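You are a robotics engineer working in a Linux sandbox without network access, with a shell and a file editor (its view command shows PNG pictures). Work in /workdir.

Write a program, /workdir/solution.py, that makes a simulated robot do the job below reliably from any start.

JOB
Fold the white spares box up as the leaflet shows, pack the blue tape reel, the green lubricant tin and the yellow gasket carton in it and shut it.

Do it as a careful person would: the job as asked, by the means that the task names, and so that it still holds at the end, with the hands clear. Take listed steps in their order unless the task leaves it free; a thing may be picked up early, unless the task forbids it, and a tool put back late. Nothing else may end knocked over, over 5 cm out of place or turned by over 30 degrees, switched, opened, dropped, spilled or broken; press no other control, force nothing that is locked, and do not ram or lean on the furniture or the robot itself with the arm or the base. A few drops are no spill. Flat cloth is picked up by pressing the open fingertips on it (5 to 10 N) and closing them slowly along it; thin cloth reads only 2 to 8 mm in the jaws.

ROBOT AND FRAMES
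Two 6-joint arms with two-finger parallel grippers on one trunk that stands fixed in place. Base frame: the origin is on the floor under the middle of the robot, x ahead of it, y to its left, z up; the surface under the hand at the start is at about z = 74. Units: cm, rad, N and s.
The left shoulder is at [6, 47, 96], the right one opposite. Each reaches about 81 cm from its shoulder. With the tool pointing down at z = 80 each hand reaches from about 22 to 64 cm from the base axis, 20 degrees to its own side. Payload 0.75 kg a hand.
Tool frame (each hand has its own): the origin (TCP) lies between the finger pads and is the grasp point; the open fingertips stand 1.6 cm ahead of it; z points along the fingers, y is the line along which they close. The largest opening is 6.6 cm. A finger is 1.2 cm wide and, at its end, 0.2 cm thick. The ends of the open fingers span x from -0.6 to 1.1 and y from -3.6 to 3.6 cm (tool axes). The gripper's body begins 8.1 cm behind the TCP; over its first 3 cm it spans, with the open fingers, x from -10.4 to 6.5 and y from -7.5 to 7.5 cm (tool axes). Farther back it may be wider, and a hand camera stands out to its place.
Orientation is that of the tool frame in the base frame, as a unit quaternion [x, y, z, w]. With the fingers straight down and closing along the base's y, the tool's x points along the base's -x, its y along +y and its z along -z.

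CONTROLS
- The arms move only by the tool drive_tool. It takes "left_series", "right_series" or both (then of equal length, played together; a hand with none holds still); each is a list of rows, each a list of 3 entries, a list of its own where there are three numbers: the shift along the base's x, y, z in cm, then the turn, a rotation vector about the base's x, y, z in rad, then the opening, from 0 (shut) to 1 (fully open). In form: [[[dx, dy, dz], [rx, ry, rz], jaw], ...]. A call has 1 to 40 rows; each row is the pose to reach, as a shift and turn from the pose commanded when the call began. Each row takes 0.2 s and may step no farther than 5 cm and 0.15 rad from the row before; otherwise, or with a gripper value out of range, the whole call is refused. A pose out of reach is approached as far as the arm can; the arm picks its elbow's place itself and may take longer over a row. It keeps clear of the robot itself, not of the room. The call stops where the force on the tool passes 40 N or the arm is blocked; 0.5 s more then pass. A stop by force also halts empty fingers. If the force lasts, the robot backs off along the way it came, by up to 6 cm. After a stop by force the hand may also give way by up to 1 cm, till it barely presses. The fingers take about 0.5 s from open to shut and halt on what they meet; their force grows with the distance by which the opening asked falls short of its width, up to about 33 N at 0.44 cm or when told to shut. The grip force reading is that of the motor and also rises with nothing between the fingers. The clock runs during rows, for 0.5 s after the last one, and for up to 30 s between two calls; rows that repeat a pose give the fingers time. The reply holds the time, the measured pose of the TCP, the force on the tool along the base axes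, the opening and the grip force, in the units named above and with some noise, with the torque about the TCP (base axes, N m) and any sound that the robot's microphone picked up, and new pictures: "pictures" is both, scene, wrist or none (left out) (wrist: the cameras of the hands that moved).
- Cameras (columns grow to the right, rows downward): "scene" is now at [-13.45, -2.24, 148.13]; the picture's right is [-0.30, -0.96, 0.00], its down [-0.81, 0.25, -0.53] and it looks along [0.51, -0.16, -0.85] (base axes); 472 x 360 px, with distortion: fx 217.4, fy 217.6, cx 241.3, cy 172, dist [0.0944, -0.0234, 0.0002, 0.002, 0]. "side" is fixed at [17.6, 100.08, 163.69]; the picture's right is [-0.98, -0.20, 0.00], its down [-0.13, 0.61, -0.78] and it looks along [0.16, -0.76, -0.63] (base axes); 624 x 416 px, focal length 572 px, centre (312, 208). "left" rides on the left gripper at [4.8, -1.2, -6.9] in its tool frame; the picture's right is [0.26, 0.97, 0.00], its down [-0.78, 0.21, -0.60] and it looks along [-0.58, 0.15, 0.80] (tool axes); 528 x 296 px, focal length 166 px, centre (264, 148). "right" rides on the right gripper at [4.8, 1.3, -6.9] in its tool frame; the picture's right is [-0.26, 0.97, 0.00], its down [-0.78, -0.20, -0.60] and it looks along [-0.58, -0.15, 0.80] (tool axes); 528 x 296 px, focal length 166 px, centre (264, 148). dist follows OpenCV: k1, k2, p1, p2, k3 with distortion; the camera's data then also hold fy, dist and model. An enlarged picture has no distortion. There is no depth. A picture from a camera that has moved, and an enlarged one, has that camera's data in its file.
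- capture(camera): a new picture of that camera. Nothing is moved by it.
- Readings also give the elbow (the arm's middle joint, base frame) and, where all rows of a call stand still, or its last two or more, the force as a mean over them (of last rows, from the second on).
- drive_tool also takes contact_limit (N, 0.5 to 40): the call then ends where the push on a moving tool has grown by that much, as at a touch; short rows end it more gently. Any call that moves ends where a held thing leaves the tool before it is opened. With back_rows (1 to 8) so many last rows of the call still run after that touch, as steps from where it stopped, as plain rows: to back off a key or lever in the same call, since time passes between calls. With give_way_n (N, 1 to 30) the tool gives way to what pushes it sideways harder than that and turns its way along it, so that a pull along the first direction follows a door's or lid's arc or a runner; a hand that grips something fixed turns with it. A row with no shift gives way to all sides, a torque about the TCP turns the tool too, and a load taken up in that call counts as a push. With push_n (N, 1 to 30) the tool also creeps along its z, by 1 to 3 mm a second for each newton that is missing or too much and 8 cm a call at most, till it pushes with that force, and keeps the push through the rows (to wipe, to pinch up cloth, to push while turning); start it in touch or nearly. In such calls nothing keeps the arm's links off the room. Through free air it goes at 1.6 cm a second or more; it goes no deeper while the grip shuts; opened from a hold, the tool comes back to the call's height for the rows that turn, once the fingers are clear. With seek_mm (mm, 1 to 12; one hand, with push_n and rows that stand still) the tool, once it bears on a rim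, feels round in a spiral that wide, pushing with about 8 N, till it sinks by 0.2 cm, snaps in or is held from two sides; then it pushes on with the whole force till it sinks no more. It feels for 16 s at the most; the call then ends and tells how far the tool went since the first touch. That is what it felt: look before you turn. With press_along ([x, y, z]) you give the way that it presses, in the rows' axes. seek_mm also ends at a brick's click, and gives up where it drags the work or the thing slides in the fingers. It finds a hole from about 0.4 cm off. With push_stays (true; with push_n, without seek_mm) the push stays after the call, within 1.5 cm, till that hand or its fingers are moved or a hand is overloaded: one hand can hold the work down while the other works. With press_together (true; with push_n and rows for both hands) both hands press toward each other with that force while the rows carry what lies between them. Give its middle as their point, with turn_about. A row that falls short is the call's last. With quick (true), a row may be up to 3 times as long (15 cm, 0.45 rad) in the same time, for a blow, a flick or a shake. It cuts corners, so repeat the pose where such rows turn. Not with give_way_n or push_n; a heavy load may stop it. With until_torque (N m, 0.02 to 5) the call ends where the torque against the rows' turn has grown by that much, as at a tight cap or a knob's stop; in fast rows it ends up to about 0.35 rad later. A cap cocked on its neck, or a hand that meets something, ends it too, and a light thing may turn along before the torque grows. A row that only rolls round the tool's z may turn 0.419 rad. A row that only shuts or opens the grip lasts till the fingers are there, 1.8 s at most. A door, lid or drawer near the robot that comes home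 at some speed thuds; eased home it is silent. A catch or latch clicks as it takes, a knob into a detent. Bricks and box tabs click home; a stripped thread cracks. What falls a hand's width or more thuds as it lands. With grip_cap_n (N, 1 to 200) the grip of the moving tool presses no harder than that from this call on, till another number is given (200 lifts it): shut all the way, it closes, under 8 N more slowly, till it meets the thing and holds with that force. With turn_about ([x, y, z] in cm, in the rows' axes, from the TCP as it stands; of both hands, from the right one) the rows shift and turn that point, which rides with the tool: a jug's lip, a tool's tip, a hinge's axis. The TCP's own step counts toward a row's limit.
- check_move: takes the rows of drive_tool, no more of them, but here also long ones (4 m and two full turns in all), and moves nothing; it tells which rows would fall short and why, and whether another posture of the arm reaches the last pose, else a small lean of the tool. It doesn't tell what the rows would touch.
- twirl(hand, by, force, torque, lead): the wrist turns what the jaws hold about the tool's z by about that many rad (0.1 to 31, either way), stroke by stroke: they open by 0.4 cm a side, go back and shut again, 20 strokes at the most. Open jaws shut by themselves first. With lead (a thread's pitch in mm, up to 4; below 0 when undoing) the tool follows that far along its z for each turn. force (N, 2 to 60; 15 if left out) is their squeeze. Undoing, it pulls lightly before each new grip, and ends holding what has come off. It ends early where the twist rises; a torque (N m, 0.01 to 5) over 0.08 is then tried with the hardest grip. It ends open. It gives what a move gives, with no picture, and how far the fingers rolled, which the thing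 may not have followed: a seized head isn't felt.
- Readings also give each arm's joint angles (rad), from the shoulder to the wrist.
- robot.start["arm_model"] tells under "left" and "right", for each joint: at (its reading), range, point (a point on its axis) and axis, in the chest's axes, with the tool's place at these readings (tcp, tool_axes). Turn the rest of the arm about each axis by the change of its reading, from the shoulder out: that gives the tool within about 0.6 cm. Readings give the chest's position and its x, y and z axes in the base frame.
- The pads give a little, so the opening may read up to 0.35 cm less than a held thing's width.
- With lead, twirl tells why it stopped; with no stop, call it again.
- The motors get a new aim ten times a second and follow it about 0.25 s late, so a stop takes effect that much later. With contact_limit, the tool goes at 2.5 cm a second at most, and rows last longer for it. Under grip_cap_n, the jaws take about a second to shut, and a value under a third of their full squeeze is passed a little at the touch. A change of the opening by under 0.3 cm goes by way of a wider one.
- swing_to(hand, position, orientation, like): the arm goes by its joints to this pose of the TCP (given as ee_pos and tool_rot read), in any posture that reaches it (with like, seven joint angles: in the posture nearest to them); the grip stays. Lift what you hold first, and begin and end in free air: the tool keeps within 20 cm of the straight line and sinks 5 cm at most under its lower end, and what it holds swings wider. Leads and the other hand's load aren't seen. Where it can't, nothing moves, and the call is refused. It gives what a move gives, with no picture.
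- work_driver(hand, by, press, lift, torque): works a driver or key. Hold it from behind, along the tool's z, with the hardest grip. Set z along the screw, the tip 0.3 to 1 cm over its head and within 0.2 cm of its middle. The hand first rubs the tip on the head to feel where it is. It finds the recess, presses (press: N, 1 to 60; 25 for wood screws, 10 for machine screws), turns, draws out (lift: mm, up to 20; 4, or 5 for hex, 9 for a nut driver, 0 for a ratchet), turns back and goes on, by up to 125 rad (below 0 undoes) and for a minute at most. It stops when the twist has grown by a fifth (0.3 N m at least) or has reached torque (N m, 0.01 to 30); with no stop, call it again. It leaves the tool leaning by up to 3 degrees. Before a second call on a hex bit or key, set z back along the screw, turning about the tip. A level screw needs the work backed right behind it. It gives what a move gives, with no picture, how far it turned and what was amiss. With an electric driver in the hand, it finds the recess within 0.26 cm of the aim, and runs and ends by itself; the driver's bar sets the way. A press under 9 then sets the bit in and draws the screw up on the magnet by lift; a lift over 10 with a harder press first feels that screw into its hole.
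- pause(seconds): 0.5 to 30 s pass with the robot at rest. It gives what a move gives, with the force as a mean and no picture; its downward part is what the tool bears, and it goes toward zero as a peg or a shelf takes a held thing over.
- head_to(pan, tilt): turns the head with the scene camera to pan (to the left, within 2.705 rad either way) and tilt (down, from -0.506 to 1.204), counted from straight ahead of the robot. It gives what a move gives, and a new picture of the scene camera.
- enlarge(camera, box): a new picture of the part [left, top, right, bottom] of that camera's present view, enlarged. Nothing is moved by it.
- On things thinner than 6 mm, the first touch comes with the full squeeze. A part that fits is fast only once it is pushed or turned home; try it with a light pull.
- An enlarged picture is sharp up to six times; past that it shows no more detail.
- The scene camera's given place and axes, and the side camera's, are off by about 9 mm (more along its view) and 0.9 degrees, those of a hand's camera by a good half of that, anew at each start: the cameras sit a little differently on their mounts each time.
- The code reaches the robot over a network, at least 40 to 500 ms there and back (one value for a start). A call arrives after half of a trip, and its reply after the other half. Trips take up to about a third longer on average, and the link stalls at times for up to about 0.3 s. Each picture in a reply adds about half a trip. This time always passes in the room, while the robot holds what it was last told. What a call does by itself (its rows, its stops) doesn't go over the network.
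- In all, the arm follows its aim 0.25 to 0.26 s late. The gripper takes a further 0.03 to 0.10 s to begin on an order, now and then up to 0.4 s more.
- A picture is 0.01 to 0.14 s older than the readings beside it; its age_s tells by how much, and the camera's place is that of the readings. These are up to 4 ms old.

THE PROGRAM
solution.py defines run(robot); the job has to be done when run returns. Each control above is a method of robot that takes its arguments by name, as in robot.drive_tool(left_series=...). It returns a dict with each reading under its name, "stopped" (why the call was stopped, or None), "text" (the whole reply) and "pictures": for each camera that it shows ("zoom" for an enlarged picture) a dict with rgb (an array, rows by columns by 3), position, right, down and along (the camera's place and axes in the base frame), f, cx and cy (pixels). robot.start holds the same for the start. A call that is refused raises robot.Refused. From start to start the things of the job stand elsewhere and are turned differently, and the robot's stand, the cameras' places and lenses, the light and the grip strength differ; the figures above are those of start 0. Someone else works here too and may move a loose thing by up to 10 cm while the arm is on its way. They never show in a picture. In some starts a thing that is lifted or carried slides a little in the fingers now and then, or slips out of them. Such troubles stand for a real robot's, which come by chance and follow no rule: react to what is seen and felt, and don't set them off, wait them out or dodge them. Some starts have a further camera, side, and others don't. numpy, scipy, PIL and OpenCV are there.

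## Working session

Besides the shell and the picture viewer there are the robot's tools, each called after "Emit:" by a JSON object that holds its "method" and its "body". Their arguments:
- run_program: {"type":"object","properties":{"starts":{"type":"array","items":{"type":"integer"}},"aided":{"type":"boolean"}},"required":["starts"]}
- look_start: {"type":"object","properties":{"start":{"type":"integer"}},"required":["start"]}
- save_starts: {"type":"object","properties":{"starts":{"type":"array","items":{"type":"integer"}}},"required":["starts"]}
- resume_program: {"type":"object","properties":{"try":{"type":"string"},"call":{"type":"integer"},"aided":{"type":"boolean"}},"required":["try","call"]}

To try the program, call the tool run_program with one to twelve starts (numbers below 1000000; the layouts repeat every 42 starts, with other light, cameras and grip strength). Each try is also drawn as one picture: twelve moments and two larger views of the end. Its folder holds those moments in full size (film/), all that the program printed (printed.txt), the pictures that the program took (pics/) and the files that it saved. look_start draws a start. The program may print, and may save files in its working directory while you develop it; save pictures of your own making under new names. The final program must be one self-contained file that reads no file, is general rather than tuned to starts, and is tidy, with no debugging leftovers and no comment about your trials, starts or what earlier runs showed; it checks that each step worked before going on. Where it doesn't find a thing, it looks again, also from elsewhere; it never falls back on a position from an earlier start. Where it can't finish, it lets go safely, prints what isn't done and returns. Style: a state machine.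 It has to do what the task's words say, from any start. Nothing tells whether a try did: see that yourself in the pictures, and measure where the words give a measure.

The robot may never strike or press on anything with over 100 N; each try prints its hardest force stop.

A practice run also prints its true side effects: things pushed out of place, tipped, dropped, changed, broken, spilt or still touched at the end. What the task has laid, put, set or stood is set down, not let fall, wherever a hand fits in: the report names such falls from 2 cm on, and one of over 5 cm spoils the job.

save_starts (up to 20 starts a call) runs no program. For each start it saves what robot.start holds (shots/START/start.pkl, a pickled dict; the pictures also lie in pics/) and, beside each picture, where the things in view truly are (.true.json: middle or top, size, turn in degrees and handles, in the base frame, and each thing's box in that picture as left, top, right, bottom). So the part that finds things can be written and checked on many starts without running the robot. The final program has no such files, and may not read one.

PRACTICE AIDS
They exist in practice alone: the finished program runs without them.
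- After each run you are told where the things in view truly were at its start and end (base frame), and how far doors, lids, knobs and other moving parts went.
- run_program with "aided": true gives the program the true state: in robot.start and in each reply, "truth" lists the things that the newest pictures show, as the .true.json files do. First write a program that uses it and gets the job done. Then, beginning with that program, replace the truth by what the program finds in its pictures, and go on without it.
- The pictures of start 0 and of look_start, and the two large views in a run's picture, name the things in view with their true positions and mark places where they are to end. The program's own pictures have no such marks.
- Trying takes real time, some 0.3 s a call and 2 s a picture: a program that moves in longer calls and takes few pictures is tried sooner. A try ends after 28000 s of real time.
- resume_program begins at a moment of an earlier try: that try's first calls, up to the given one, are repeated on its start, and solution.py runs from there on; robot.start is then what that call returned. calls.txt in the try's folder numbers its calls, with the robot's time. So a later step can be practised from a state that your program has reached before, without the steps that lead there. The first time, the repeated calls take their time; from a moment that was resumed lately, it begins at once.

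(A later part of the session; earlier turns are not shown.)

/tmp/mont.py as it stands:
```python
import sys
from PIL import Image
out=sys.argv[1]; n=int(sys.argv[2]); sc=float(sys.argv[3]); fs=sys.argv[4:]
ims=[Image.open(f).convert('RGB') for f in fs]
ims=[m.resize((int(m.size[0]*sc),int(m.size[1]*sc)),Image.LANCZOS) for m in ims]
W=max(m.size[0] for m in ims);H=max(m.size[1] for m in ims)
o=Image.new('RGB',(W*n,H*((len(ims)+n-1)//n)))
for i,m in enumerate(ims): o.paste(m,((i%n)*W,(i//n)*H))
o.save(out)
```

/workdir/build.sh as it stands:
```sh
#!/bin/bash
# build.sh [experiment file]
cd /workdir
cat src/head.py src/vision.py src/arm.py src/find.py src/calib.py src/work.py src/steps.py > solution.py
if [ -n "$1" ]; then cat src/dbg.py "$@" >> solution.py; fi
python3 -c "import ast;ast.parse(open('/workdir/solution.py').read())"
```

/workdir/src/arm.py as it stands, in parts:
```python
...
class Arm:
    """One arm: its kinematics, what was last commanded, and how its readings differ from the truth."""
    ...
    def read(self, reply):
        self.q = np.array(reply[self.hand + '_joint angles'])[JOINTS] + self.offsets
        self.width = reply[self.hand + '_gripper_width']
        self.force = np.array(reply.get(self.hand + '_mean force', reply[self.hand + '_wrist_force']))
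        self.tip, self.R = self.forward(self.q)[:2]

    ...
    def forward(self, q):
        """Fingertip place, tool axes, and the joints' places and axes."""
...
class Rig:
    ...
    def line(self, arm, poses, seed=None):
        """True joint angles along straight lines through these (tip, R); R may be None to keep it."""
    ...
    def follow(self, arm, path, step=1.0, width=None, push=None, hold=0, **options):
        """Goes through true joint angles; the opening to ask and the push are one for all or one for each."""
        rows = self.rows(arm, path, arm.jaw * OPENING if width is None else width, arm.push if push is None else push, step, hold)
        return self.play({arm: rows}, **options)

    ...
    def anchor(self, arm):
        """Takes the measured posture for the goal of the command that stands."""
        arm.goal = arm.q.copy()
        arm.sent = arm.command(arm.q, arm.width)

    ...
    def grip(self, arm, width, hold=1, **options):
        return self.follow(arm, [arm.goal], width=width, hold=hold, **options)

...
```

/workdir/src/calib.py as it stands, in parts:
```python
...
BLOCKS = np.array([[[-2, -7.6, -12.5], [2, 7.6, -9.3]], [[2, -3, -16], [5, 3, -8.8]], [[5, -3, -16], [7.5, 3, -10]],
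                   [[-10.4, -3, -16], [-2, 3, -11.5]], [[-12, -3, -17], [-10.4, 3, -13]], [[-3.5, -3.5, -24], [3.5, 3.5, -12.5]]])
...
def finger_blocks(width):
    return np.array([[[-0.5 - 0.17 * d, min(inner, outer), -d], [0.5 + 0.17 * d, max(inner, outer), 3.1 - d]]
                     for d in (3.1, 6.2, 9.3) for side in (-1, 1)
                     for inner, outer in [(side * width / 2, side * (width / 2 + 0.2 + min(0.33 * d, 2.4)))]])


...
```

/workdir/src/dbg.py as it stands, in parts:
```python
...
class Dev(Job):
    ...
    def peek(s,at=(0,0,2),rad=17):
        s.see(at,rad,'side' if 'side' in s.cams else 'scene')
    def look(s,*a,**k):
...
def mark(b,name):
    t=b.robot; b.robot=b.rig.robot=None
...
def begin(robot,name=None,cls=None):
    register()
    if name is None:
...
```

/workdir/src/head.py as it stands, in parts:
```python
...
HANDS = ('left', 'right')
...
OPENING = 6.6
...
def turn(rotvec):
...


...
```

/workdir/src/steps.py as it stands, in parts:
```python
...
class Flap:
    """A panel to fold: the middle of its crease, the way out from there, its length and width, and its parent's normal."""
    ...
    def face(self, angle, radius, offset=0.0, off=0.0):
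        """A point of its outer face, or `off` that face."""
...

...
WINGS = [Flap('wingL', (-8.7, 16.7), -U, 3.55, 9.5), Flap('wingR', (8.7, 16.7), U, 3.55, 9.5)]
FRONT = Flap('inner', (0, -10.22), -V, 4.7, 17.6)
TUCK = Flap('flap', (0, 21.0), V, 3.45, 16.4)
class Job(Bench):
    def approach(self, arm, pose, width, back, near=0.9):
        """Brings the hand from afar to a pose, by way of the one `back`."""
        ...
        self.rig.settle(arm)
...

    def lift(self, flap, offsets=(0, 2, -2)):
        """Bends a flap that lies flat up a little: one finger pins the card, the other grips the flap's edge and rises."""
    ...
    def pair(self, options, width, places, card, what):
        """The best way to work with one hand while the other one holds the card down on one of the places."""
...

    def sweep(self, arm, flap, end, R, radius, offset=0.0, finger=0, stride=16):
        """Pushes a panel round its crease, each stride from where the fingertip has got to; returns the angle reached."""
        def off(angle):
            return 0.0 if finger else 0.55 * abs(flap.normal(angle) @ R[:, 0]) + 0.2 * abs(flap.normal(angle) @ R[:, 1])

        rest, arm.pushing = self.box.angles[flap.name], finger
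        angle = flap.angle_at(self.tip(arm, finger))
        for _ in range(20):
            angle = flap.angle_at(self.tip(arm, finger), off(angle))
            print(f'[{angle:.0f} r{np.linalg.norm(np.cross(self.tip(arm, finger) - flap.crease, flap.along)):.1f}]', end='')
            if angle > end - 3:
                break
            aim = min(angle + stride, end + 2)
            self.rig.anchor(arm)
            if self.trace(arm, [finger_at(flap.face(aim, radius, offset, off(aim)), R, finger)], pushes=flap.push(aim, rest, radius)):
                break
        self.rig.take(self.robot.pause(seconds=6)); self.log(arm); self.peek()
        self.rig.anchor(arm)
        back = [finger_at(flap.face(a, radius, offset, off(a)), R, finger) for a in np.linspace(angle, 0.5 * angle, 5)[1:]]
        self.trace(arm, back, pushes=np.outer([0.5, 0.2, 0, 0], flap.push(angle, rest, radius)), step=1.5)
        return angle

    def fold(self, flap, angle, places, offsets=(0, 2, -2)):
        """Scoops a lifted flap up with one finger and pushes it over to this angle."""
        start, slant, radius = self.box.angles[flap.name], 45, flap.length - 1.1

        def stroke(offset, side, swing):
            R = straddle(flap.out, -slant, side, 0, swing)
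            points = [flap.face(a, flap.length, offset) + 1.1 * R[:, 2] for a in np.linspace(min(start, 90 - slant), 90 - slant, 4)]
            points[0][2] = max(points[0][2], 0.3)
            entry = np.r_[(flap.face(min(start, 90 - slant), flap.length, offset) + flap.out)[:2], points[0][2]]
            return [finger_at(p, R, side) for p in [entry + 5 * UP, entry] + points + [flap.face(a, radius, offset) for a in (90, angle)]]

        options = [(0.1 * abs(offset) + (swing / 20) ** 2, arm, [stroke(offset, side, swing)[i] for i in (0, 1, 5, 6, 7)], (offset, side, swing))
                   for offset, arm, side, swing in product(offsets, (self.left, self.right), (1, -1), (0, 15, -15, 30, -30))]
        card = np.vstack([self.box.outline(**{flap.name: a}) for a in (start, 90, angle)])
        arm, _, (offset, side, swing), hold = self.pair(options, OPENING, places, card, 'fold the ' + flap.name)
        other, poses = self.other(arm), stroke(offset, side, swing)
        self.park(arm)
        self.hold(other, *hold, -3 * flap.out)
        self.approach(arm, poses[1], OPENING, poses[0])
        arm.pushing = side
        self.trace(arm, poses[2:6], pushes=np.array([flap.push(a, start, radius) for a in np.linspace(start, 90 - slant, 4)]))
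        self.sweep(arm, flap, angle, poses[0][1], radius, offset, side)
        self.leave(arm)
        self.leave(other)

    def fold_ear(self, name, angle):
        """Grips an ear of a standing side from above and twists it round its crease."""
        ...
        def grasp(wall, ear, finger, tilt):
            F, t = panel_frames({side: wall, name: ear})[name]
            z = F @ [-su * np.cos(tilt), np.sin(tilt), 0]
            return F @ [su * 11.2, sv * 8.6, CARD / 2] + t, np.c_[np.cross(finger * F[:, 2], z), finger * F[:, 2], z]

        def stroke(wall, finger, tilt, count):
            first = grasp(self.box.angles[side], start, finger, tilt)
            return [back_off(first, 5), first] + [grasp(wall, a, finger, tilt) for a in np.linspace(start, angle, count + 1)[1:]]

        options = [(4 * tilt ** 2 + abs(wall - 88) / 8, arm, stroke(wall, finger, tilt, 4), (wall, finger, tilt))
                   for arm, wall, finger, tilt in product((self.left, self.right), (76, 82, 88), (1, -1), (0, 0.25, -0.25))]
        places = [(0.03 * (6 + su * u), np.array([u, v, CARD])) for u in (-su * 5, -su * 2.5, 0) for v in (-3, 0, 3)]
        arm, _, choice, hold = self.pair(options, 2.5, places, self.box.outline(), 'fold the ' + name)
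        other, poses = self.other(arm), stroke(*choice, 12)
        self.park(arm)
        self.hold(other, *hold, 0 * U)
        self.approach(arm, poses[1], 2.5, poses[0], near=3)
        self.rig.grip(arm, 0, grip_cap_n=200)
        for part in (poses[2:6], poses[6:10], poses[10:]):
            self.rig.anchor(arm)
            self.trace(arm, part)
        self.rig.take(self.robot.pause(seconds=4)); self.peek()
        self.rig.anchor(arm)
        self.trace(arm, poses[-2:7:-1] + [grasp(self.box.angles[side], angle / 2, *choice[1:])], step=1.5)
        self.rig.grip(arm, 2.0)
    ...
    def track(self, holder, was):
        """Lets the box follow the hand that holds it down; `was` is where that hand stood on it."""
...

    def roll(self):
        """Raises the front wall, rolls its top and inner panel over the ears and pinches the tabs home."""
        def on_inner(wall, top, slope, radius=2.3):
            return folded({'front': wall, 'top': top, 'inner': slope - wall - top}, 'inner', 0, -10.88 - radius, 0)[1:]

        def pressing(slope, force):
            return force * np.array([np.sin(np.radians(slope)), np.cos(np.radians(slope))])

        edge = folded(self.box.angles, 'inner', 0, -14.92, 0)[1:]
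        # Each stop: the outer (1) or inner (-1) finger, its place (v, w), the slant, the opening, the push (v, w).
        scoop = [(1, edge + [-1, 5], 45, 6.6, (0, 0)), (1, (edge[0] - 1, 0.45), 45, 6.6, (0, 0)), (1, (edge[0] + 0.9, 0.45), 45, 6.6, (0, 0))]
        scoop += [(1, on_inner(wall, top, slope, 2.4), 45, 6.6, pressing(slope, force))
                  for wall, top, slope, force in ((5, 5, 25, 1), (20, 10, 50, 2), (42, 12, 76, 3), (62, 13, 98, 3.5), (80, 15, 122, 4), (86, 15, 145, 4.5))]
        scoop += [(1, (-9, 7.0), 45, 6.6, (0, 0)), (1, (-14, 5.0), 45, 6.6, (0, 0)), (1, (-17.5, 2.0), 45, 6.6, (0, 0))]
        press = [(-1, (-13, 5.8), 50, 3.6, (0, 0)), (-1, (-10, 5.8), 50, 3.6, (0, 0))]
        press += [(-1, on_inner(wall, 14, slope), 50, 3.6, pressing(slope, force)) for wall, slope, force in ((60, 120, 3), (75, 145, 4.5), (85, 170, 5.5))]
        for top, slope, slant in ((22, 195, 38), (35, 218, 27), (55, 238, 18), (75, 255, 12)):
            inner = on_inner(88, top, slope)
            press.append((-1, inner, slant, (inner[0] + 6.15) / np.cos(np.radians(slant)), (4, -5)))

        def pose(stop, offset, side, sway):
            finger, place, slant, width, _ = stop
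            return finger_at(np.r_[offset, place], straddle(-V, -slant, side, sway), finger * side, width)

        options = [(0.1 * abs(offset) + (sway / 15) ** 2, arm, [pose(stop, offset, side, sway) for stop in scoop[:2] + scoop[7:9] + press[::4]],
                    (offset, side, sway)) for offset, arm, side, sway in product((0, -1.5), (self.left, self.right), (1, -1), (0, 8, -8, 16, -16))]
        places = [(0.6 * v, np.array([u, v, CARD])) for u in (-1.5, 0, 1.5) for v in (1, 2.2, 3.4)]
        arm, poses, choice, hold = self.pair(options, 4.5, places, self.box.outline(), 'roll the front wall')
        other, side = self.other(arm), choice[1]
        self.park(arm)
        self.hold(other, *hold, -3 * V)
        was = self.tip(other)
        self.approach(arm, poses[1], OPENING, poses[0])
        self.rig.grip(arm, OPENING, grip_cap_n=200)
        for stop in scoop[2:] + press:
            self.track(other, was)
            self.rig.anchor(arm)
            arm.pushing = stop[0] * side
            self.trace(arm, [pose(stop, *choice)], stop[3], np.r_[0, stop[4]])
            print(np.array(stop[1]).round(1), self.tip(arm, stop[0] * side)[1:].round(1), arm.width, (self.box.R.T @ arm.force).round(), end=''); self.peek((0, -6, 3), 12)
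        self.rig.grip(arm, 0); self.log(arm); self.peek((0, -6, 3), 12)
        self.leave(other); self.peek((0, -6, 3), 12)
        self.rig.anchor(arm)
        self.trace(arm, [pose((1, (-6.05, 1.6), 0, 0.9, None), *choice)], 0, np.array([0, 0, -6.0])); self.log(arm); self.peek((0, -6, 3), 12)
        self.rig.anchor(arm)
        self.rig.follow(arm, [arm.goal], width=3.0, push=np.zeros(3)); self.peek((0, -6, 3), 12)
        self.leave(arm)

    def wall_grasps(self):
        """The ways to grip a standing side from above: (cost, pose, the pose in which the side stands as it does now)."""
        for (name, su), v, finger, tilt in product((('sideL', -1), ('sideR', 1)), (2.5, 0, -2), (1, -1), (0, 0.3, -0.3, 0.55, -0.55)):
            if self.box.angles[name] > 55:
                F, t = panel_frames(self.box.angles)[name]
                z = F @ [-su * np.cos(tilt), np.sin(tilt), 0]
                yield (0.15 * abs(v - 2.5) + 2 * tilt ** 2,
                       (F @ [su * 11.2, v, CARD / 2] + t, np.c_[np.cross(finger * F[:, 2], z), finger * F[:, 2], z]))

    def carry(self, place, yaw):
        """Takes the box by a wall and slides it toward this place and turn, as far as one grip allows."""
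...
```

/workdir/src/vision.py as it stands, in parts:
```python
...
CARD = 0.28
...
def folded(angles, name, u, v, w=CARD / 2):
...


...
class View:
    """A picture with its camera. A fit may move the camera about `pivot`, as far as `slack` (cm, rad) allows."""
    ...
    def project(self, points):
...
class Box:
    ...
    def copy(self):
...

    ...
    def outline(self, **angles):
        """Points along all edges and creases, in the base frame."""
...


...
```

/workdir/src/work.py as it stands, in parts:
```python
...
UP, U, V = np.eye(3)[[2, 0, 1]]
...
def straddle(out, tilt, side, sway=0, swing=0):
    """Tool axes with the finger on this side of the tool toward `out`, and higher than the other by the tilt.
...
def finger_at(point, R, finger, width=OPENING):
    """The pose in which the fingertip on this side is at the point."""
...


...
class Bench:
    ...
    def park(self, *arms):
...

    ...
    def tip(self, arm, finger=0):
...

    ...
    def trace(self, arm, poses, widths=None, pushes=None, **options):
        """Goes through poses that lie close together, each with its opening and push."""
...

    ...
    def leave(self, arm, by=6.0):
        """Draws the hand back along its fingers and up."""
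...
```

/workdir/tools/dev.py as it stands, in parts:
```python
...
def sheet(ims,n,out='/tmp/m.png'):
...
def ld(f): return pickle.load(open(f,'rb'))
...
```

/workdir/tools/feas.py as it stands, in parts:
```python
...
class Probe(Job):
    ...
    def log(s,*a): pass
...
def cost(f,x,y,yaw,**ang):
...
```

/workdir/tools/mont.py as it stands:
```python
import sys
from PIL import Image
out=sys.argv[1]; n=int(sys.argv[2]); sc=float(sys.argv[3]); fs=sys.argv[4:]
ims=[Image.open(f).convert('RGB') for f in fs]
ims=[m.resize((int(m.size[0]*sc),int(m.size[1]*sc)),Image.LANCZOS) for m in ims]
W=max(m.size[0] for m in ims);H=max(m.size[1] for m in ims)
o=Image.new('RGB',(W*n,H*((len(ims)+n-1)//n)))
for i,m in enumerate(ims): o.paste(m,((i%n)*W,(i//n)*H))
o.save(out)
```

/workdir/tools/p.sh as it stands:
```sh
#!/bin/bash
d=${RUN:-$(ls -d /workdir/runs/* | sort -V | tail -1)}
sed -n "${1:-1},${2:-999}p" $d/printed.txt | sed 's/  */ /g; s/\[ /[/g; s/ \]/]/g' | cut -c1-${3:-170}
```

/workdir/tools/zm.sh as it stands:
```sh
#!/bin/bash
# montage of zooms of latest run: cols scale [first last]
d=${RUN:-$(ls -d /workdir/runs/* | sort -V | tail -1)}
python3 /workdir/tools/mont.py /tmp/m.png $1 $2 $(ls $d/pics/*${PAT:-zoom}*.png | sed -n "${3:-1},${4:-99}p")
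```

View /tmp/m.png

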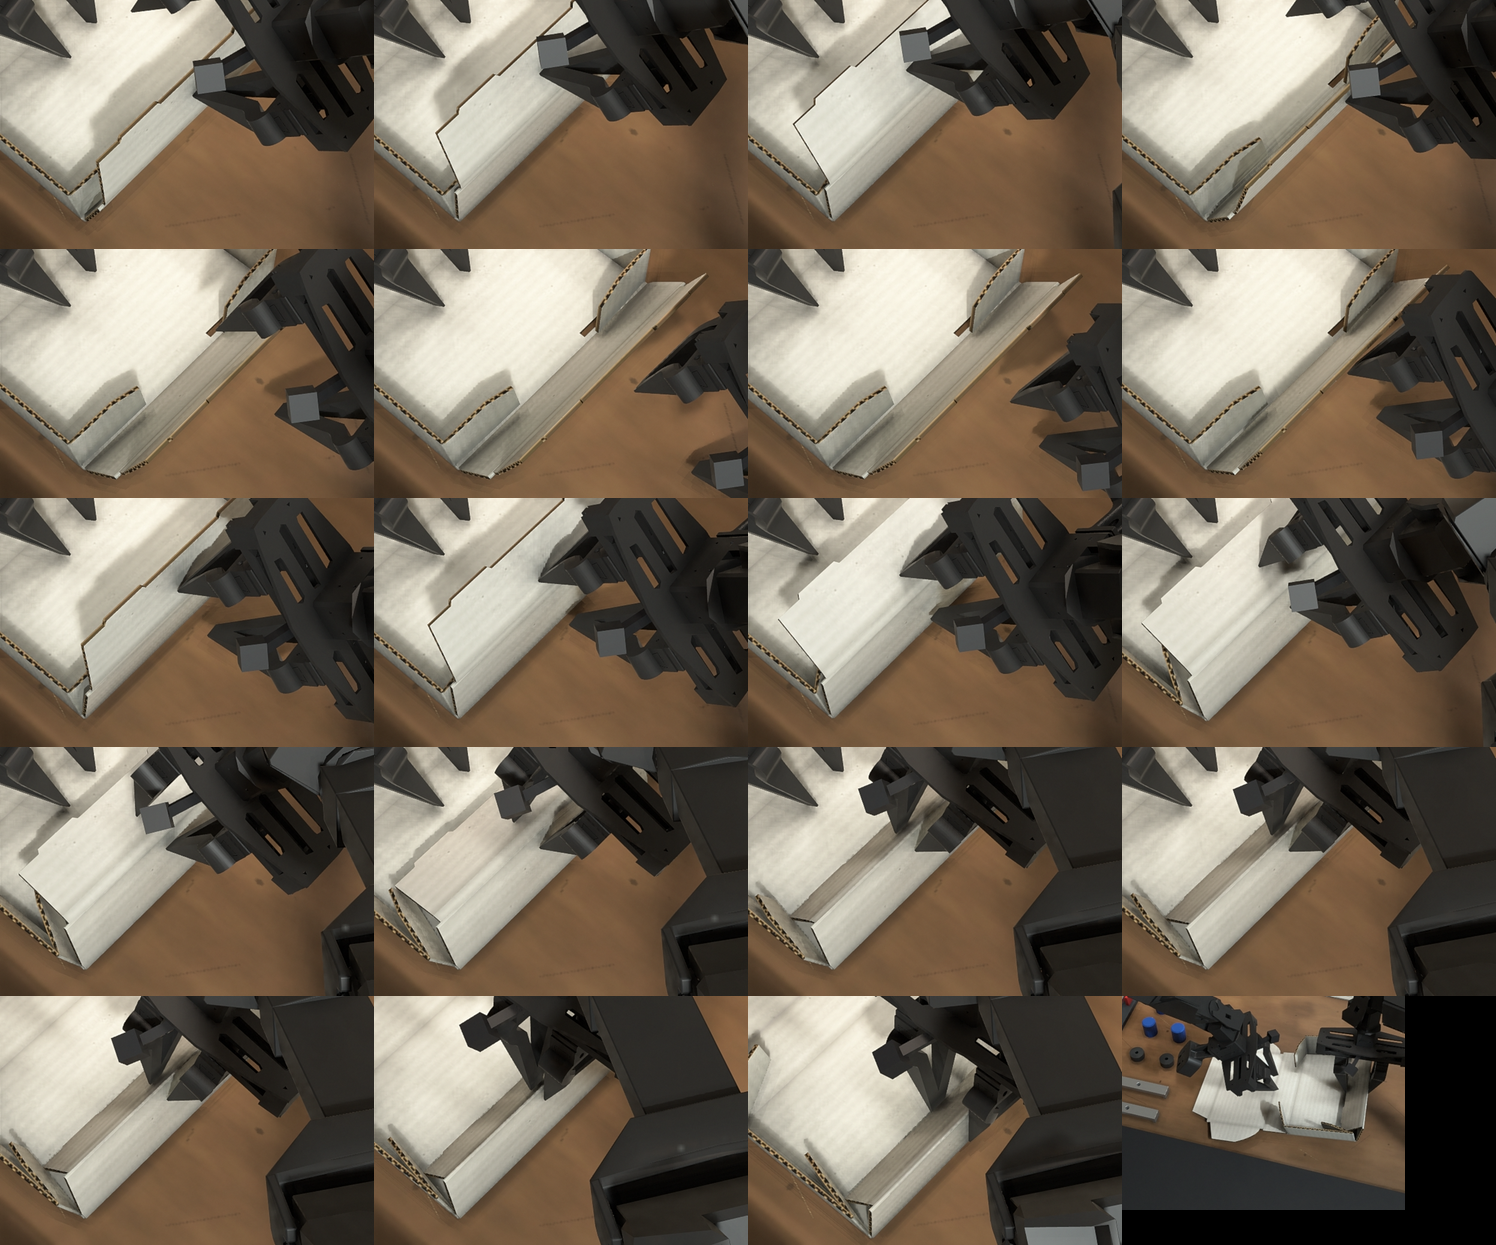

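```bash
cd /workdir; cat > /tmp/t.py <<'E'
exec(open('/workdir/tools/dev.py').read())
d='/workdir/runs/042_start31'
st=ld('/workdir/shots/31/start.pkl')
ims=[]
for n in sorted(glob.glob(d+'/look*.pkl'))[-8:-4]:
    o,R,ang,sc,pic,T,arms=ld(n)
    v=View(pic); v.R,v.eye=turn(sc[3:])@v.R,v.eye+sc[:3]; v.pivot=v.eye.copy()
    im=cv2.resize(v.rgb,None,fx=1.7,fy=1.7,interpolation=cv2.INTER_CUBIC)
    im=(255*(im/255.)**0.6).astype(np.uint8)
    for h,(q,w,off) in zip(HANDS,arms):
        a=Arm(st,h); tip,Rr=a.forward(q)[:2]
        for blk in np.vstack([BLOCKS[:5],finger_blocks(w)]):
            c=np.array(list(product(*zip(*blk)))); p=(v.project(tip+c@Rr.T)+.5)*1.7-.5
            for i in range(8):
                for j in (1,2,4):
                    if i^j>i: cv2.line(im,tuple(p[i].astype(int)),tuple(p[i^j].astype(int)),(255,60,60),1,cv2.LINE_AA)
    ims.append(im)
sheet(ims,2)
E
python3 /tmp/t.py
```

```text
(no output)
```

View /tmp/m.png

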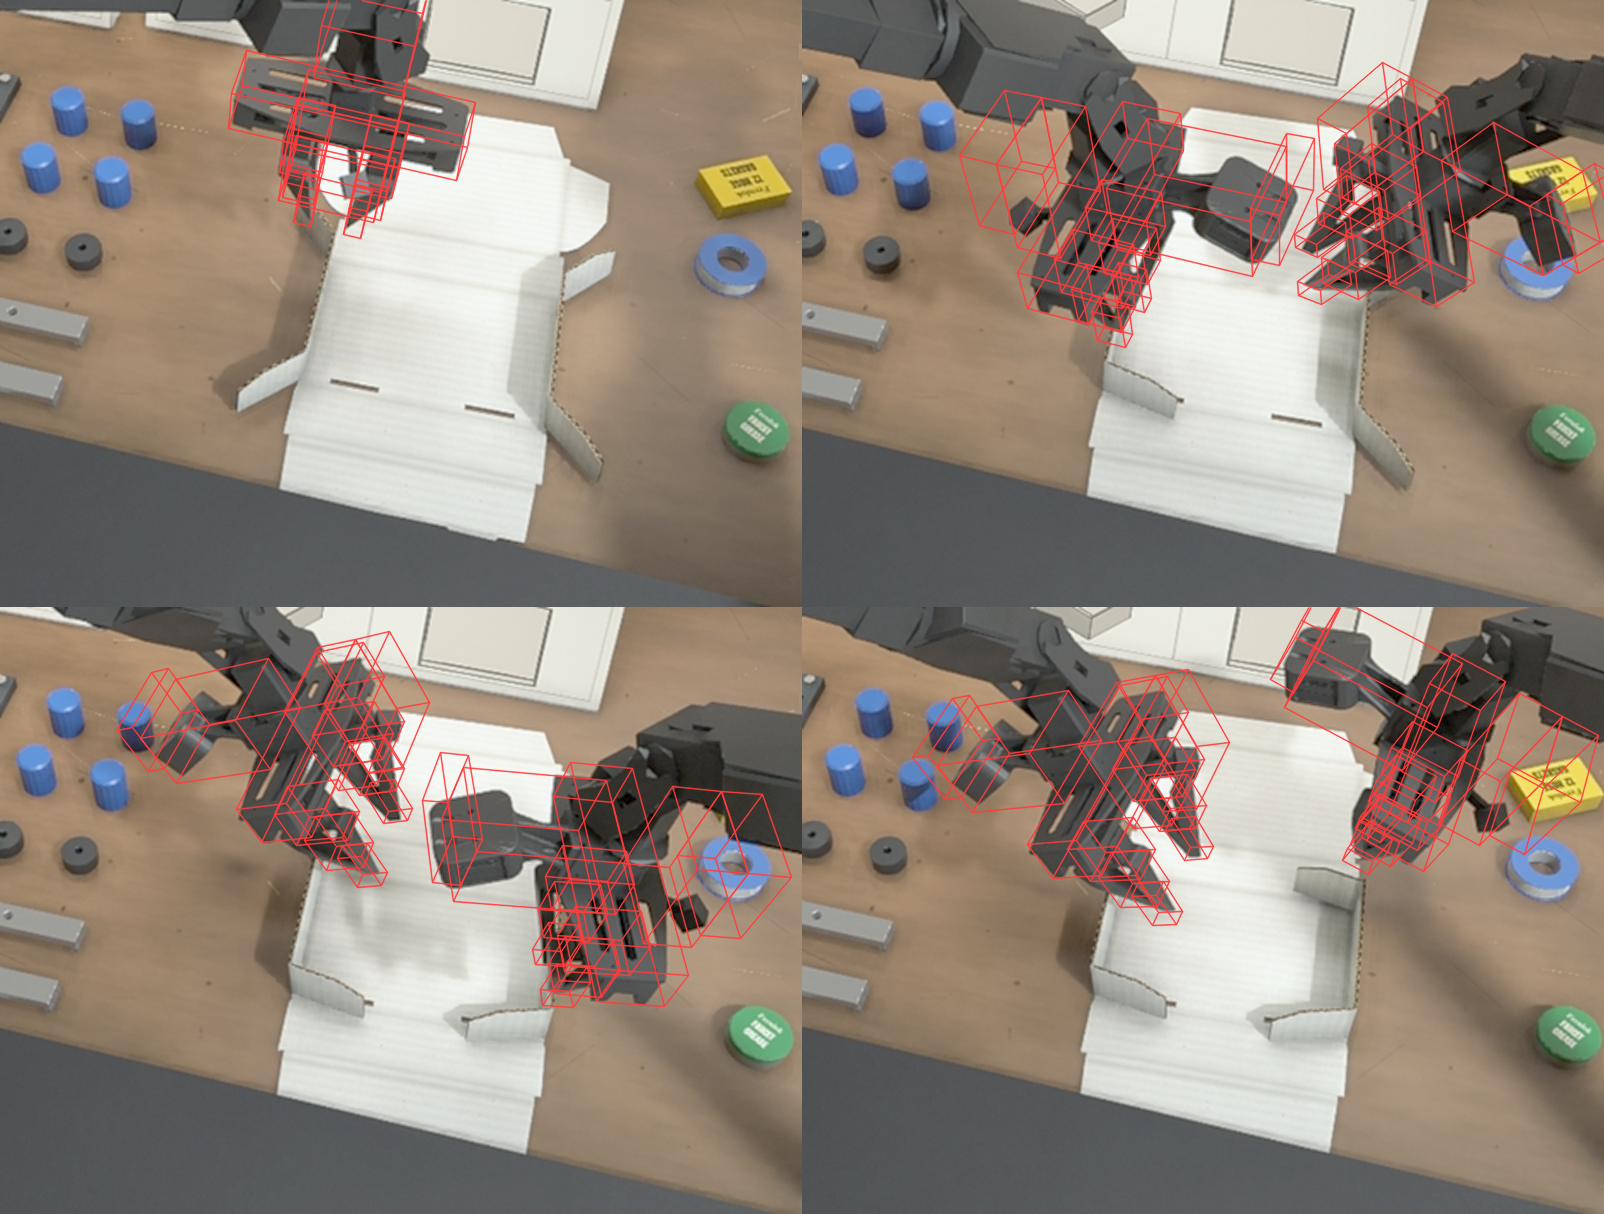

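```bash
cd /workdir; python3 - <<'E'
s=open('src/steps.py').read()
a=s.index("    def roll(self):"); b=s.index("    def wall_grasps(self):")
new='''    def roll(self):
        """Raises the front wall by its creased inner panel, rolls that over the ears and pinches the tabs home."""
        def on_inner(wall, top, inner, radius=2.9):
            return folded({'front': wall, 'top': top, 'inner': inner}, 'inner', 0, -10.88 - radius, 0)[1:]

        wall, top, inner = (self.box.angles[name] for name in ('front', 'top', 'inner'))
        first = on_inner(wall, top, inner)
        # Each stop: the place (v, w) of the finger on the inner panel, the slant, the opening, the push (v, w).
        stops = [(first + [-2.5, 5], 48, 0.5, (0, 0)), (first + [-1.2, 0], 48, 0.5, (0, 0))]
        stops += [(on_inner(max(angle, wall), 12, max(inner, 60) + more), 48, width, push)
                  for angle, more, width, push in ((8, 8, 0.5, (2, 0)), (25, 14, 2, (3, -1)), (45, 20, 3.5, (3, -2.5)), (65, 26, 4, (2.5, -4)))]
        for top, inner, slant in ((18, 95, 36), (25, 108, 24), (45, 108, 16), (70, 98, 12)):
            place = on_inner(84, top, inner)
            stops.append((place, slant, (place[0] + 6.35) / np.cos(np.radians(slant)), (3, -5)))

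        def pose(stop, offset, side, sway):
            place, slant, width, _ = stop
            return finger_at(np.r_[offset, place], straddle(-V, -slant, side, sway), -side, width)

        options = [(0.1 * abs(offset) + (sway / 15) ** 2, arm, [pose(stop, offset, side, sway) for stop in stops[:2] + stops[5::2]],
                    (offset, side, sway)) for offset, arm, side, sway in product((0, -1.5), (self.left, self.right), (1, -1), (0, 8, -8, 16, -16))]
        places = [(0.6 * v, np.array([u, v, CARD])) for u in (-1.5, 0, 1.5) for v in (1, 2.2, 3.4)]
        arm, poses, choice, hold = self.pair(options, 4.0, places, self.box.outline(), 'roll the front wall')
        other, side = self.other(arm), choice[1]
        self.park(arm)
        self.hold(other, *hold, -3 * V)
        was = self.tip(other)
        self.approach(arm, poses[1], 0.5, poses[0])
        self.rig.grip(arm, 0.5, grip_cap_n=200)
        arm.pushing = -side
        for stop in stops[2:]:
            self.track(other, was)
            self.rig.anchor(arm)
            self.trace(arm, [pose(stop, *choice)], stop[2], np.r_[0, stop[3]])
            print(np.array(stop[0]).round(1), self.tip(arm, -side)[1:].round(1), self.tip(arm, side)[1:].round(1), (self.box.R.T @ arm.force).round(), end=''); self.peek((0, -6, 3), 12)
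        self.rig.grip(arm, 0); self.log(arm); self.peek((0, -6, 3), 12)
        self.leave(other); self.peek((0, -6, 3), 12)
        self.rig.anchor(arm)
        self.trace(arm, [pose(((-5.1, 1.4), 0, 0.95, None), *choice)], 0, np.array([0, 0, -6.0])); self.log(arm); self.peek((0, -6, 3), 12)
        self.rig.anchor(arm)
        self.rig.follow(arm, [arm.goal], width=4.0, push=np.zeros(3)); self.peek((0, -6, 3), 12)
        self.leave(arm)

'''
s=s[:a]+new+s[b:]
s=s.replace("FRONT = Flap('inner', (0, -10.22), -V, 4.7, 17.6)","FRONT = Flap('inner', (0, -10.86), -V, 4.06, 17.6)")
# sweep with a narrower jaw
s=s.replace("def sweep(self, arm, flap, end, R, radius, offset=0.0, finger=0, stride=16):","def sweep(self, arm, flap, end, R, radius, offset=0.0, finger=0, width=OPENING, stride=16):")
s=s.replace("off(aim)), R, finger)], pushes=flap.push(aim, rest, radius))","off(aim)), R, finger, width)], width, flap.push(aim, rest, radius))")
s=s.replace("off(a)), R, finger) for a in np.linspace(angle, 0.5","off(a)), R, finger, width) for a in np.linspace(angle, 0.5")
s=s.replace("def fold(self, flap, angle, places, offsets=(0, 2, -2)):","def fold(self, flap, angle, places, width=OPENING, offsets=(0, 2, -2)):")
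s=s.replace("return [finger_at(p, R, side) for p in [entry + 5 * UP, entry] + points + [flap.face(a, radius, offset) for a in (90, angle)]]",
"return ([finger_at(p, R, side) for p in [entry + 5 * UP, entry] + points]\n                    + [finger_at(flap.face(a, radius, offset), R, side, width) for a in (90, angle)])")
s=s.replace("self.pair(options, OPENING, places, card, 'fold the ' + flap.name)","self.pair(options, width, places, card, 'fold the ' + flap.name)")
s=s.replace("self.sweep(arm, flap, angle, poses[0][1], radius, offset, side)","self.sweep(arm, flap, angle, poses[0][1], radius, offset, side, width)")
s=s.replace("return F @ [su * 11.2, sv * 8.6, CARD / 2] + t, np.c_[np.cross(finger * F[:, 2], z), finger * F[:, 2], z]\n\n        def stroke","return F @ [su * 11.5, sv * (9.45 - 0.25 * sv), CARD / 2] + t, np.c_[np.cross(finger * F[:, 2], z), finger * F[:, 2], z]\n\n        def stroke")
s=s.replace("        self.hold(other, *hold, 0 * U)\n","        self.peek(); print('parked'); self.hold(other, *hold, 0 * U); self.peek(); print('held')\n")
open('src/steps.py','w').write(s)
E
cat > /tmp/t.py <<'E'
exec(open('/workdir/tools/feas.py').read())
A=dict(sideL=91,sideR=91,earFL=85,earFR=85,earBL=80,earBR=80,top=3,inner=12)
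pl=[(0,np.array([u,v,CARD])) for u in (-1.5,0,1.5) for v in (-6.8,-7.6)]
for x,y in((34.5,2.8),(35,0),(33,6),(35,10)): print([cost(lambda p:p.fold(FRONT,a,pl,2.0),x,y,0,**A) for a in (120,135,150)],cost(lambda p:p.roll(),x,y,0,**{**A,'inner':65,'top':8}))
A=dict(sideL=91,sideR=91,earFL=-44,earFR=-44,earBL=-44,earBR=-44)
for x in (36.5,37.5): print([cost(lambda p:p.fold_ear(e,164),x,3,-88,**A) for e in ('earFL','earFR','earBR','earBL')])
E
time python3 /tmp/t.py
```

```text
[' 7.6r', '12.8r', '  -  ']  6.9r
[' 7.5r', '11.7r', '  -  ']  6.8r
[' 8.1r', '13.2r', '  -  ']  7.2r
[' 7.9r', '13.9r', '  -  ']  6.8r
[' 4.1l', ' 4.1r', ' 2.2r', ' 2.1l']
[' 4.2l', ' 4.2r', ' 2.2r', ' 2.0l']
real	0m22.133s
user	0m20.956s
sys	0m0.223s
```

```bash
cd /workdir; cat > /tmp/e.py <<'E'
def run(robot):
    b=begin(robot,'sides'); rig=b.rig; L,Rr=b.left,b.right; robot=b.robot
    b.look()
    b.carry(np.array([37.5,3]),np.radians(-89)); b.look()
    for e in ('earFL','earFR','earBR','earBL'):
        b.fold_ear(e,166); b.look()
    mark(b,'ears')
    for _ in range(3):
        b.carry(np.array([35,2.5]),0); b.look()
        if abs(b.box.yaw)<0.1: break
    for _ in range(2):
        b.lift(FRONT); b.look()
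        if b.box.angles['top']+b.box.angles['inner']>6: break
    mark(b,'lf2')
    b.watch=('front','top','inner')
    b.fold(FRONT,135,[(0,np.array([u,v,CARD])) for u in (-1.5,0,1.5) for v in (-6.8,-7.6)],2.0); b.look()
    mark(b,'cr')
    b.roll(); b.look(); mark(b,'front')
E
./build.sh /tmp/e.py
```

```text
(no output)
```

Emit:
{"method": "resume_program", "body": {"try": "042_start31", "call": 97, "aided": true}}

```text
start 31: the program ran to its end; ended at 695 s after 197 calls; force stops 3, the hardest at 42 N; side effects: none; picture: runs/043_start31/film.png
truly, at the start (base frame, cm): white spares box middle [33.6, -0.5, 74.1], turned -74.0 degrees; blue tape reel middle [49.9, -18.2, 74.8], turned -95.0 degrees; white spares box inside top [33.7, -0.5, 74.3], turned -74.0 degrees; green lubricant tin middle [34.8, -20.5, 74.9], turned -124.0 degrees; yellow gasket carton middle [58.3, -18.8, 74.9], turned 120.0 degrees; black diffuser middle [36.1, -34.2, 75.2], turned -90.0 degrees; black diffuser middle [27.3, -34.2, 75.2], turned -90.0 degrees; black diffuser middle [44.9, -34.2, 75.2], turned -90.0 degrees; white spares box back wall middle [41.3, 1.8, 74.1], turned to -0.0 degrees (shut 90.0, open 0.0); white spares box left side middle [30.4, 10.3, 74.1], turned to 0.0 degrees (shut 90.0, open 0.0); white spares box left back ear middle [38.1, 12.6, 74.1], turned to 0.0 degrees (shut 90.0, open 0.0); cream impeller middle [36.1, -43.0, 75.0], turned -73.0 degrees; white spares box front wall middle [25.8, -2.8, 74.1], turned to -0.0 degrees (shut 90.0, open 0.0); white spares box left front ear middle [22.4, 8.0, 74.1], turned to -0.0 degrees (shut 90.0, open 0.0); white spares box wall top middle [23.4, -3.5, 74.1], turned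 to -0.0 degrees (shut 90.0, open 0.0); cream impeller middle [27.3, -43.0, 75.0], turned -90.0 degrees
truly, at the end (base frame, cm): white spares box middle [33.0, 4.0, 74.2], turned 6.0 degrees; blue tape reel middle [49.9, -18.2, 74.8], turned -95.0 degrees; white spares box inside top [33.0, 4.1, 74.3], turned 6.0 degrees; green lubricant tin middle [34.8, -20.5, 74.9], turned -124.0 degrees; yellow gasket carton middle [58.3, -18.8, 74.9], turned 120.0 degrees; white spares box back wall middle [32.1, 12.0, 74.2], turned to -0.0 degrees (shut 90.0, open 0.0); white spares box inner wall middle [34.1, -6.7, 77.1], turned to 0.8 degrees (shut 90.0, open 0.0); white spares box left back ear middle [25.2, 9.5, 76.6], turned to 73.6 degrees (shut 90.0, open 0.0); white spares box right front ear middle [40.0, -0.7, 76.4], turned to 93.0 degrees (shut 90.0, open 0.0); white spares box right back ear middle [39.1, 10.4, 76.4], turned to 85.7 degrees (shut 90.0, open 0.0); white spares box front wall middle [33.8, -4.1, 74.3], turned to 3.0 degrees (shut 90.0, open 0.0); white spares box wall top middle [34.0, -6.2, 74.7], turned to 74.9 degrees (shut 90.0, open 0.0); white spares box left front ear middle [26.7, -2.1, 76.7], turned to 93.6 degrees (shut 90.0, open 0.0); white spares box lid middle [31.4, 19.5, 74.2], turned to -0.0 degrees (shut 90.0, open 0.0); white spares box left side middle [23.5, 3.0, 76.3], turned to 80.6 degrees (shut 90.0, open 0.0); white spares box right side middle [42.1, 4.9, 76.3], turned to 88.5 degrees (shut 90.0, open 0.0)
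truly, parts that move: white spares box back wall turns from 90 (shut) to 0 (open) degrees: -0 at the start, -0.3 to 0.2 on the way, -0 at the end; white spares box left side turns from 90 (shut) to 0 (open) degrees: 0 at the start, 0 to 160.6 on the way, 80.6 at the end; white spares box left back ear turns from 90 (shut) to 0 (open) degrees: 0 at the start, -78.5 to 155.2 on the way, 73.6 at the end; white spares box front wall turns from 90 (shut) to 0 (open) degrees: -0 at the start, -0.2 to 16.4 on the way, 3 at the end; white spares box left front ear turns from 90 (shut) to 0 (open) degrees: -0 at the start, -78.5 to 159.3 on the way, 93.6 at the end; white spares box wall top turns from 90 (shut) to 0 (open) degrees: -0 at the start, -0.1 to 144.9 on the way, 74.9 at the end; white spares box lid turns from 90 (shut) to 0 (open) degrees: -0 at the start, -0.1 to -0 on the way, -0 at the end; white spares box left lid wing turns from 90 (shut) to 0 (open) degrees: 0 at the start, 0 to 0.1 on the way, 0.1 at the end
-87.0, 0) 
held
   see ([35.8, 3.5, 74.1], -87.0, 0) sideL 80 earBL 155
   see ([35.6, 3.4, 74.1], -87.0, 0) earBL 73
== mark ears call 209
   carry right 1.5 1 [ 9.2  -2.    2.19] [-0.03  0.3  -0.96]
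   travel via 3 2.6 1.5
 r [3.34 7.95 2.22] goal [3.18 8.06 2.19] F [ 5. -6.  2.] w 0.19 ff 22.8
   see ([34.4, 2.8, 74.1], 0.0, 0) 
   lift inner right 3.1 [-2.   -8.82  0.28] -1 7
   see ([33.3, 3.2, 74.2], 3.0, 0) earFL 80 top 2 inner 12
== mark lf2 call 231
   pair fold the inner right [9.8 1.1 4.2 1.2] [ 0 -1 15] hold [ 0.   -6.8   0.43] [ 0.04 -0.67 -0.74] 3.0
[58 r3.0][80 r2.9][94 r2.8][102 r2.2][109 r2.0][116 r2.2][122 r2.2]   STOP 250 stopped in row 1 (right hand): the force on the tool passed its limit at 40 N (the readings are from after the
 r [ 0.12 -9.58  2.26] [-0.35 -7.93  3.94] goal [-0.24 -8.74  2.99] F [-0. -3.  5.] w 2.4 ff 10.4
   see ([33.1, 3.6, 74.2], 6.0, 1) front 1 top 100 inner 3
   see ([33.1, 3.7, 74.2], 6.0, 0) front 4 top 57 inner 2
== mark cr call 256
   pair roll the front wall right [7.1 1.4 5.2 2.4] [ 0 -1 -8] hold [0.   3.4  0.43] [ 0.05 -0.53 -0.85] 3.0
[-11.    3.9] [-10.5   4.2] [-10.9   3.7] [-3. -4.  2.]   see ([33.2, 3.6, 74.1], 6.0, 0) front 8 top 80 inner 5
[-9.4  5.1] [-9.4  4.9] [-10.7   3.5] [-2. -3. -2.]   see ([33.2, 3.7, 74.1], 6.0, 0) front 13 top 87 inner 6
[-7.3  5.8] [-7.6  5.5] [-10.    2.9] [-5. -7.  3.]   see ([33.2, 3.7, 74.1], 6.0, 0) front 5 top 91 inner 6
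[-5.1  5.7] [-5.7  5.1] [-8.4  2.2] [-6. -9.  5.]   see ([33.2, 3.7, 74.1], 6.0, 0) earFR 89 earFL 89 front 7 top 131 inner 11
[-3.4  4.4] [-3.   4.6] [-6.   2.4] [-4. -6.  2.]   see ([33.2, 3.7, 74.1], 6.0, 0) earFR 100 earFL 98 front 7 top 145 inner 11
[-3.7  3.4] [-3.1  3.8] [-5.7  2.6] [-2. -4.  4.]   see ([33.2, 3.7, 74.1], 6.0, 0) earFR 93 earFL 94 front 3 top 134 inner 8
[-4.2  2.6] [-4.1  2.4] [-6.2  1.8] [-6. -5.  1.]   see ([33.2, 3.7, 74.1], 6.0, 0) front 3 top 78 inner 2
[-4.7  2. ] [-4.7  1.9] [-6.3  1.6] [-5. -6.  2.]   see ([33.2, 3.7, 74.1], 6.0, 0) front 3 top 78 inner 2
 r [ 0.08 -5.52  1.81] goal [-0.   -5.54  1.83] F [-5. -6.  1.] w 0.0 ff 18.3
   see ([33.2, 3.7, 74.1], 6.0, 0) front 3 top 78 inner 2
   see ([32.9, 4.1, 74.2], 6.0, 0) front 3 top 78 inner 2
 r [ 1.11 -6.89  1.09] goal [-0.   -5.58  1.4 ] F [-6. -8.  2.] w 0.0 ff 18.3
   see ([32.9, 4.1, 74.2], 6.0, 0) front 3 top 78 inner 2
   see ([33.0, 4.0, 74.2], 6.0, 0) front 3 top 75 inner 1
   see ([33.0, 4.0, 74.2], 6.0, 0) front 3 top 75 inner 1
== mark front call 294
```

```bash
cd /workdir; tools/p.sh 1 42 150; n=$(ls runs/043_start31/pics/*zoom*.png | wc -l); tools/zm.sh 4 0.6 $((n-16)) $((n-9))
```

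```text
 see ([35.8, 4.1, 74.2], -74.0, 0) sideR 94 sideL 94 earBR -43 earBL -44 earFR -43 earFL -44
 carry left 0.0 1 [-9. 2.5 2.18] [-0.07 0. -1.]
 l [-6.87 5.84 2.1] goal [-6.85 5.74 2.18] F [-2. -1. 2.] w 0.17 ff 23.2
 see ([37.2, 3.3, 74.2], -88.0, 0) 
 pair fold the earFL left [4.7 3.9 0.6 2.7] [82. 1. -0.25] hold [2.5 3. 0.43] [-0.37 -0.05 -0.93] 5.0
 see ([37.2, 3.3, 74.2], -88.0, 0) 
parked
 see ([37.2, 3.3, 74.1], -88.0, 0) 
held
 see ([36.8, 3.3, 74.2], -86.0, 0) sideL 79 earBL -32 earFL 159
 see ([36.7, 2.9, 74.1], -86.0, 0) sideL 92 earBL -35 earFL 84
 pair fold the earFR right [4. 3. 0.9 3.2] [88. -1. -0.25] hold [-2.5 3. 0.43] [0.52 -0.09 -0.85] 5.0
 see ([36.7, 2.9, 74.1], -86.0, 0) 
parked
 see ([36.7, 2.9, 74.1], -86.0, 0) sideL 90
held
 see ([36.6, 3.1, 74.1], -86.0, 0) sideR 82 earFR 159
 see ([36.4, 3.4, 74.1], -87.0, 0) sideR 92 earFR 82
 pair fold the earBR right [2.8 1.8 0.9 3.3] [82. 1. 0.25] hold [-2.5 3. 0.43] [0.52 -0.09 -0.85] 5.0
 see ([36.4, 3.4, 74.1], -87.0, 0) 
parked
 see ([36.4, 3.4, 74.1], -87.0, 0) 
held
 see ([36.4, 3.5, 74.1], -86.0, 0) sideR 73 earBR 150
 see ([36.1, 3.8, 74.2], -87.0, 0) sideR 89 earBR 86
 pair fold the earBL left [3.3 0.9 2.1 2.7] [88. -1. 0.25] hold [2.5 0. 0.43] [-0.52 0.11 -0.85] 3.0
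 see ([36.1, 3.8, 74.2], -87.0, 0) 
parked
 see ([36.0, 3.6, 74.1], -87.0, 0) 
held
 see ([35.8, 3.5, 74.1], -87.0, 0) sideL 80 earBL 155
 see ([35.6, 3.4, 74.1], -87.0, 0) earBL 73
== mark ears call 209
 carry right 1.5 1 [9.2 -2. 2.19] [-0.03 0.3 -0.96]
 travel via 3 2.6 1.5
 r [3.34 7.95 2.22] goal [3.18 8.06 2.19] F [5. -6. 2.] w 0.19 ff 22.8
 see ([34.4, 2.8, 74.1], 0.0, 0) 
 lift inner right 3.1 [-2. -8.82 0.28] -1 7
 see ([33.3, 3.2, 74.2], 3.0, 0) earFL 80 top 2 inner 12
== mark lf2 call 231
 pair fold the inner right [9.8 1.1 4.2 1.2] [0 -1 15] hold [0. -6.8 0.43] [0.04 -0.67 -0.74] 3.0
[58 r3.0][80 r2.9][94 r2.8][102 r2.2][109 r2.0][116 r2.2][122 r2.2] STOP 250 stopped in row 1 (right hand): the force on the tool passed its limit at 
```

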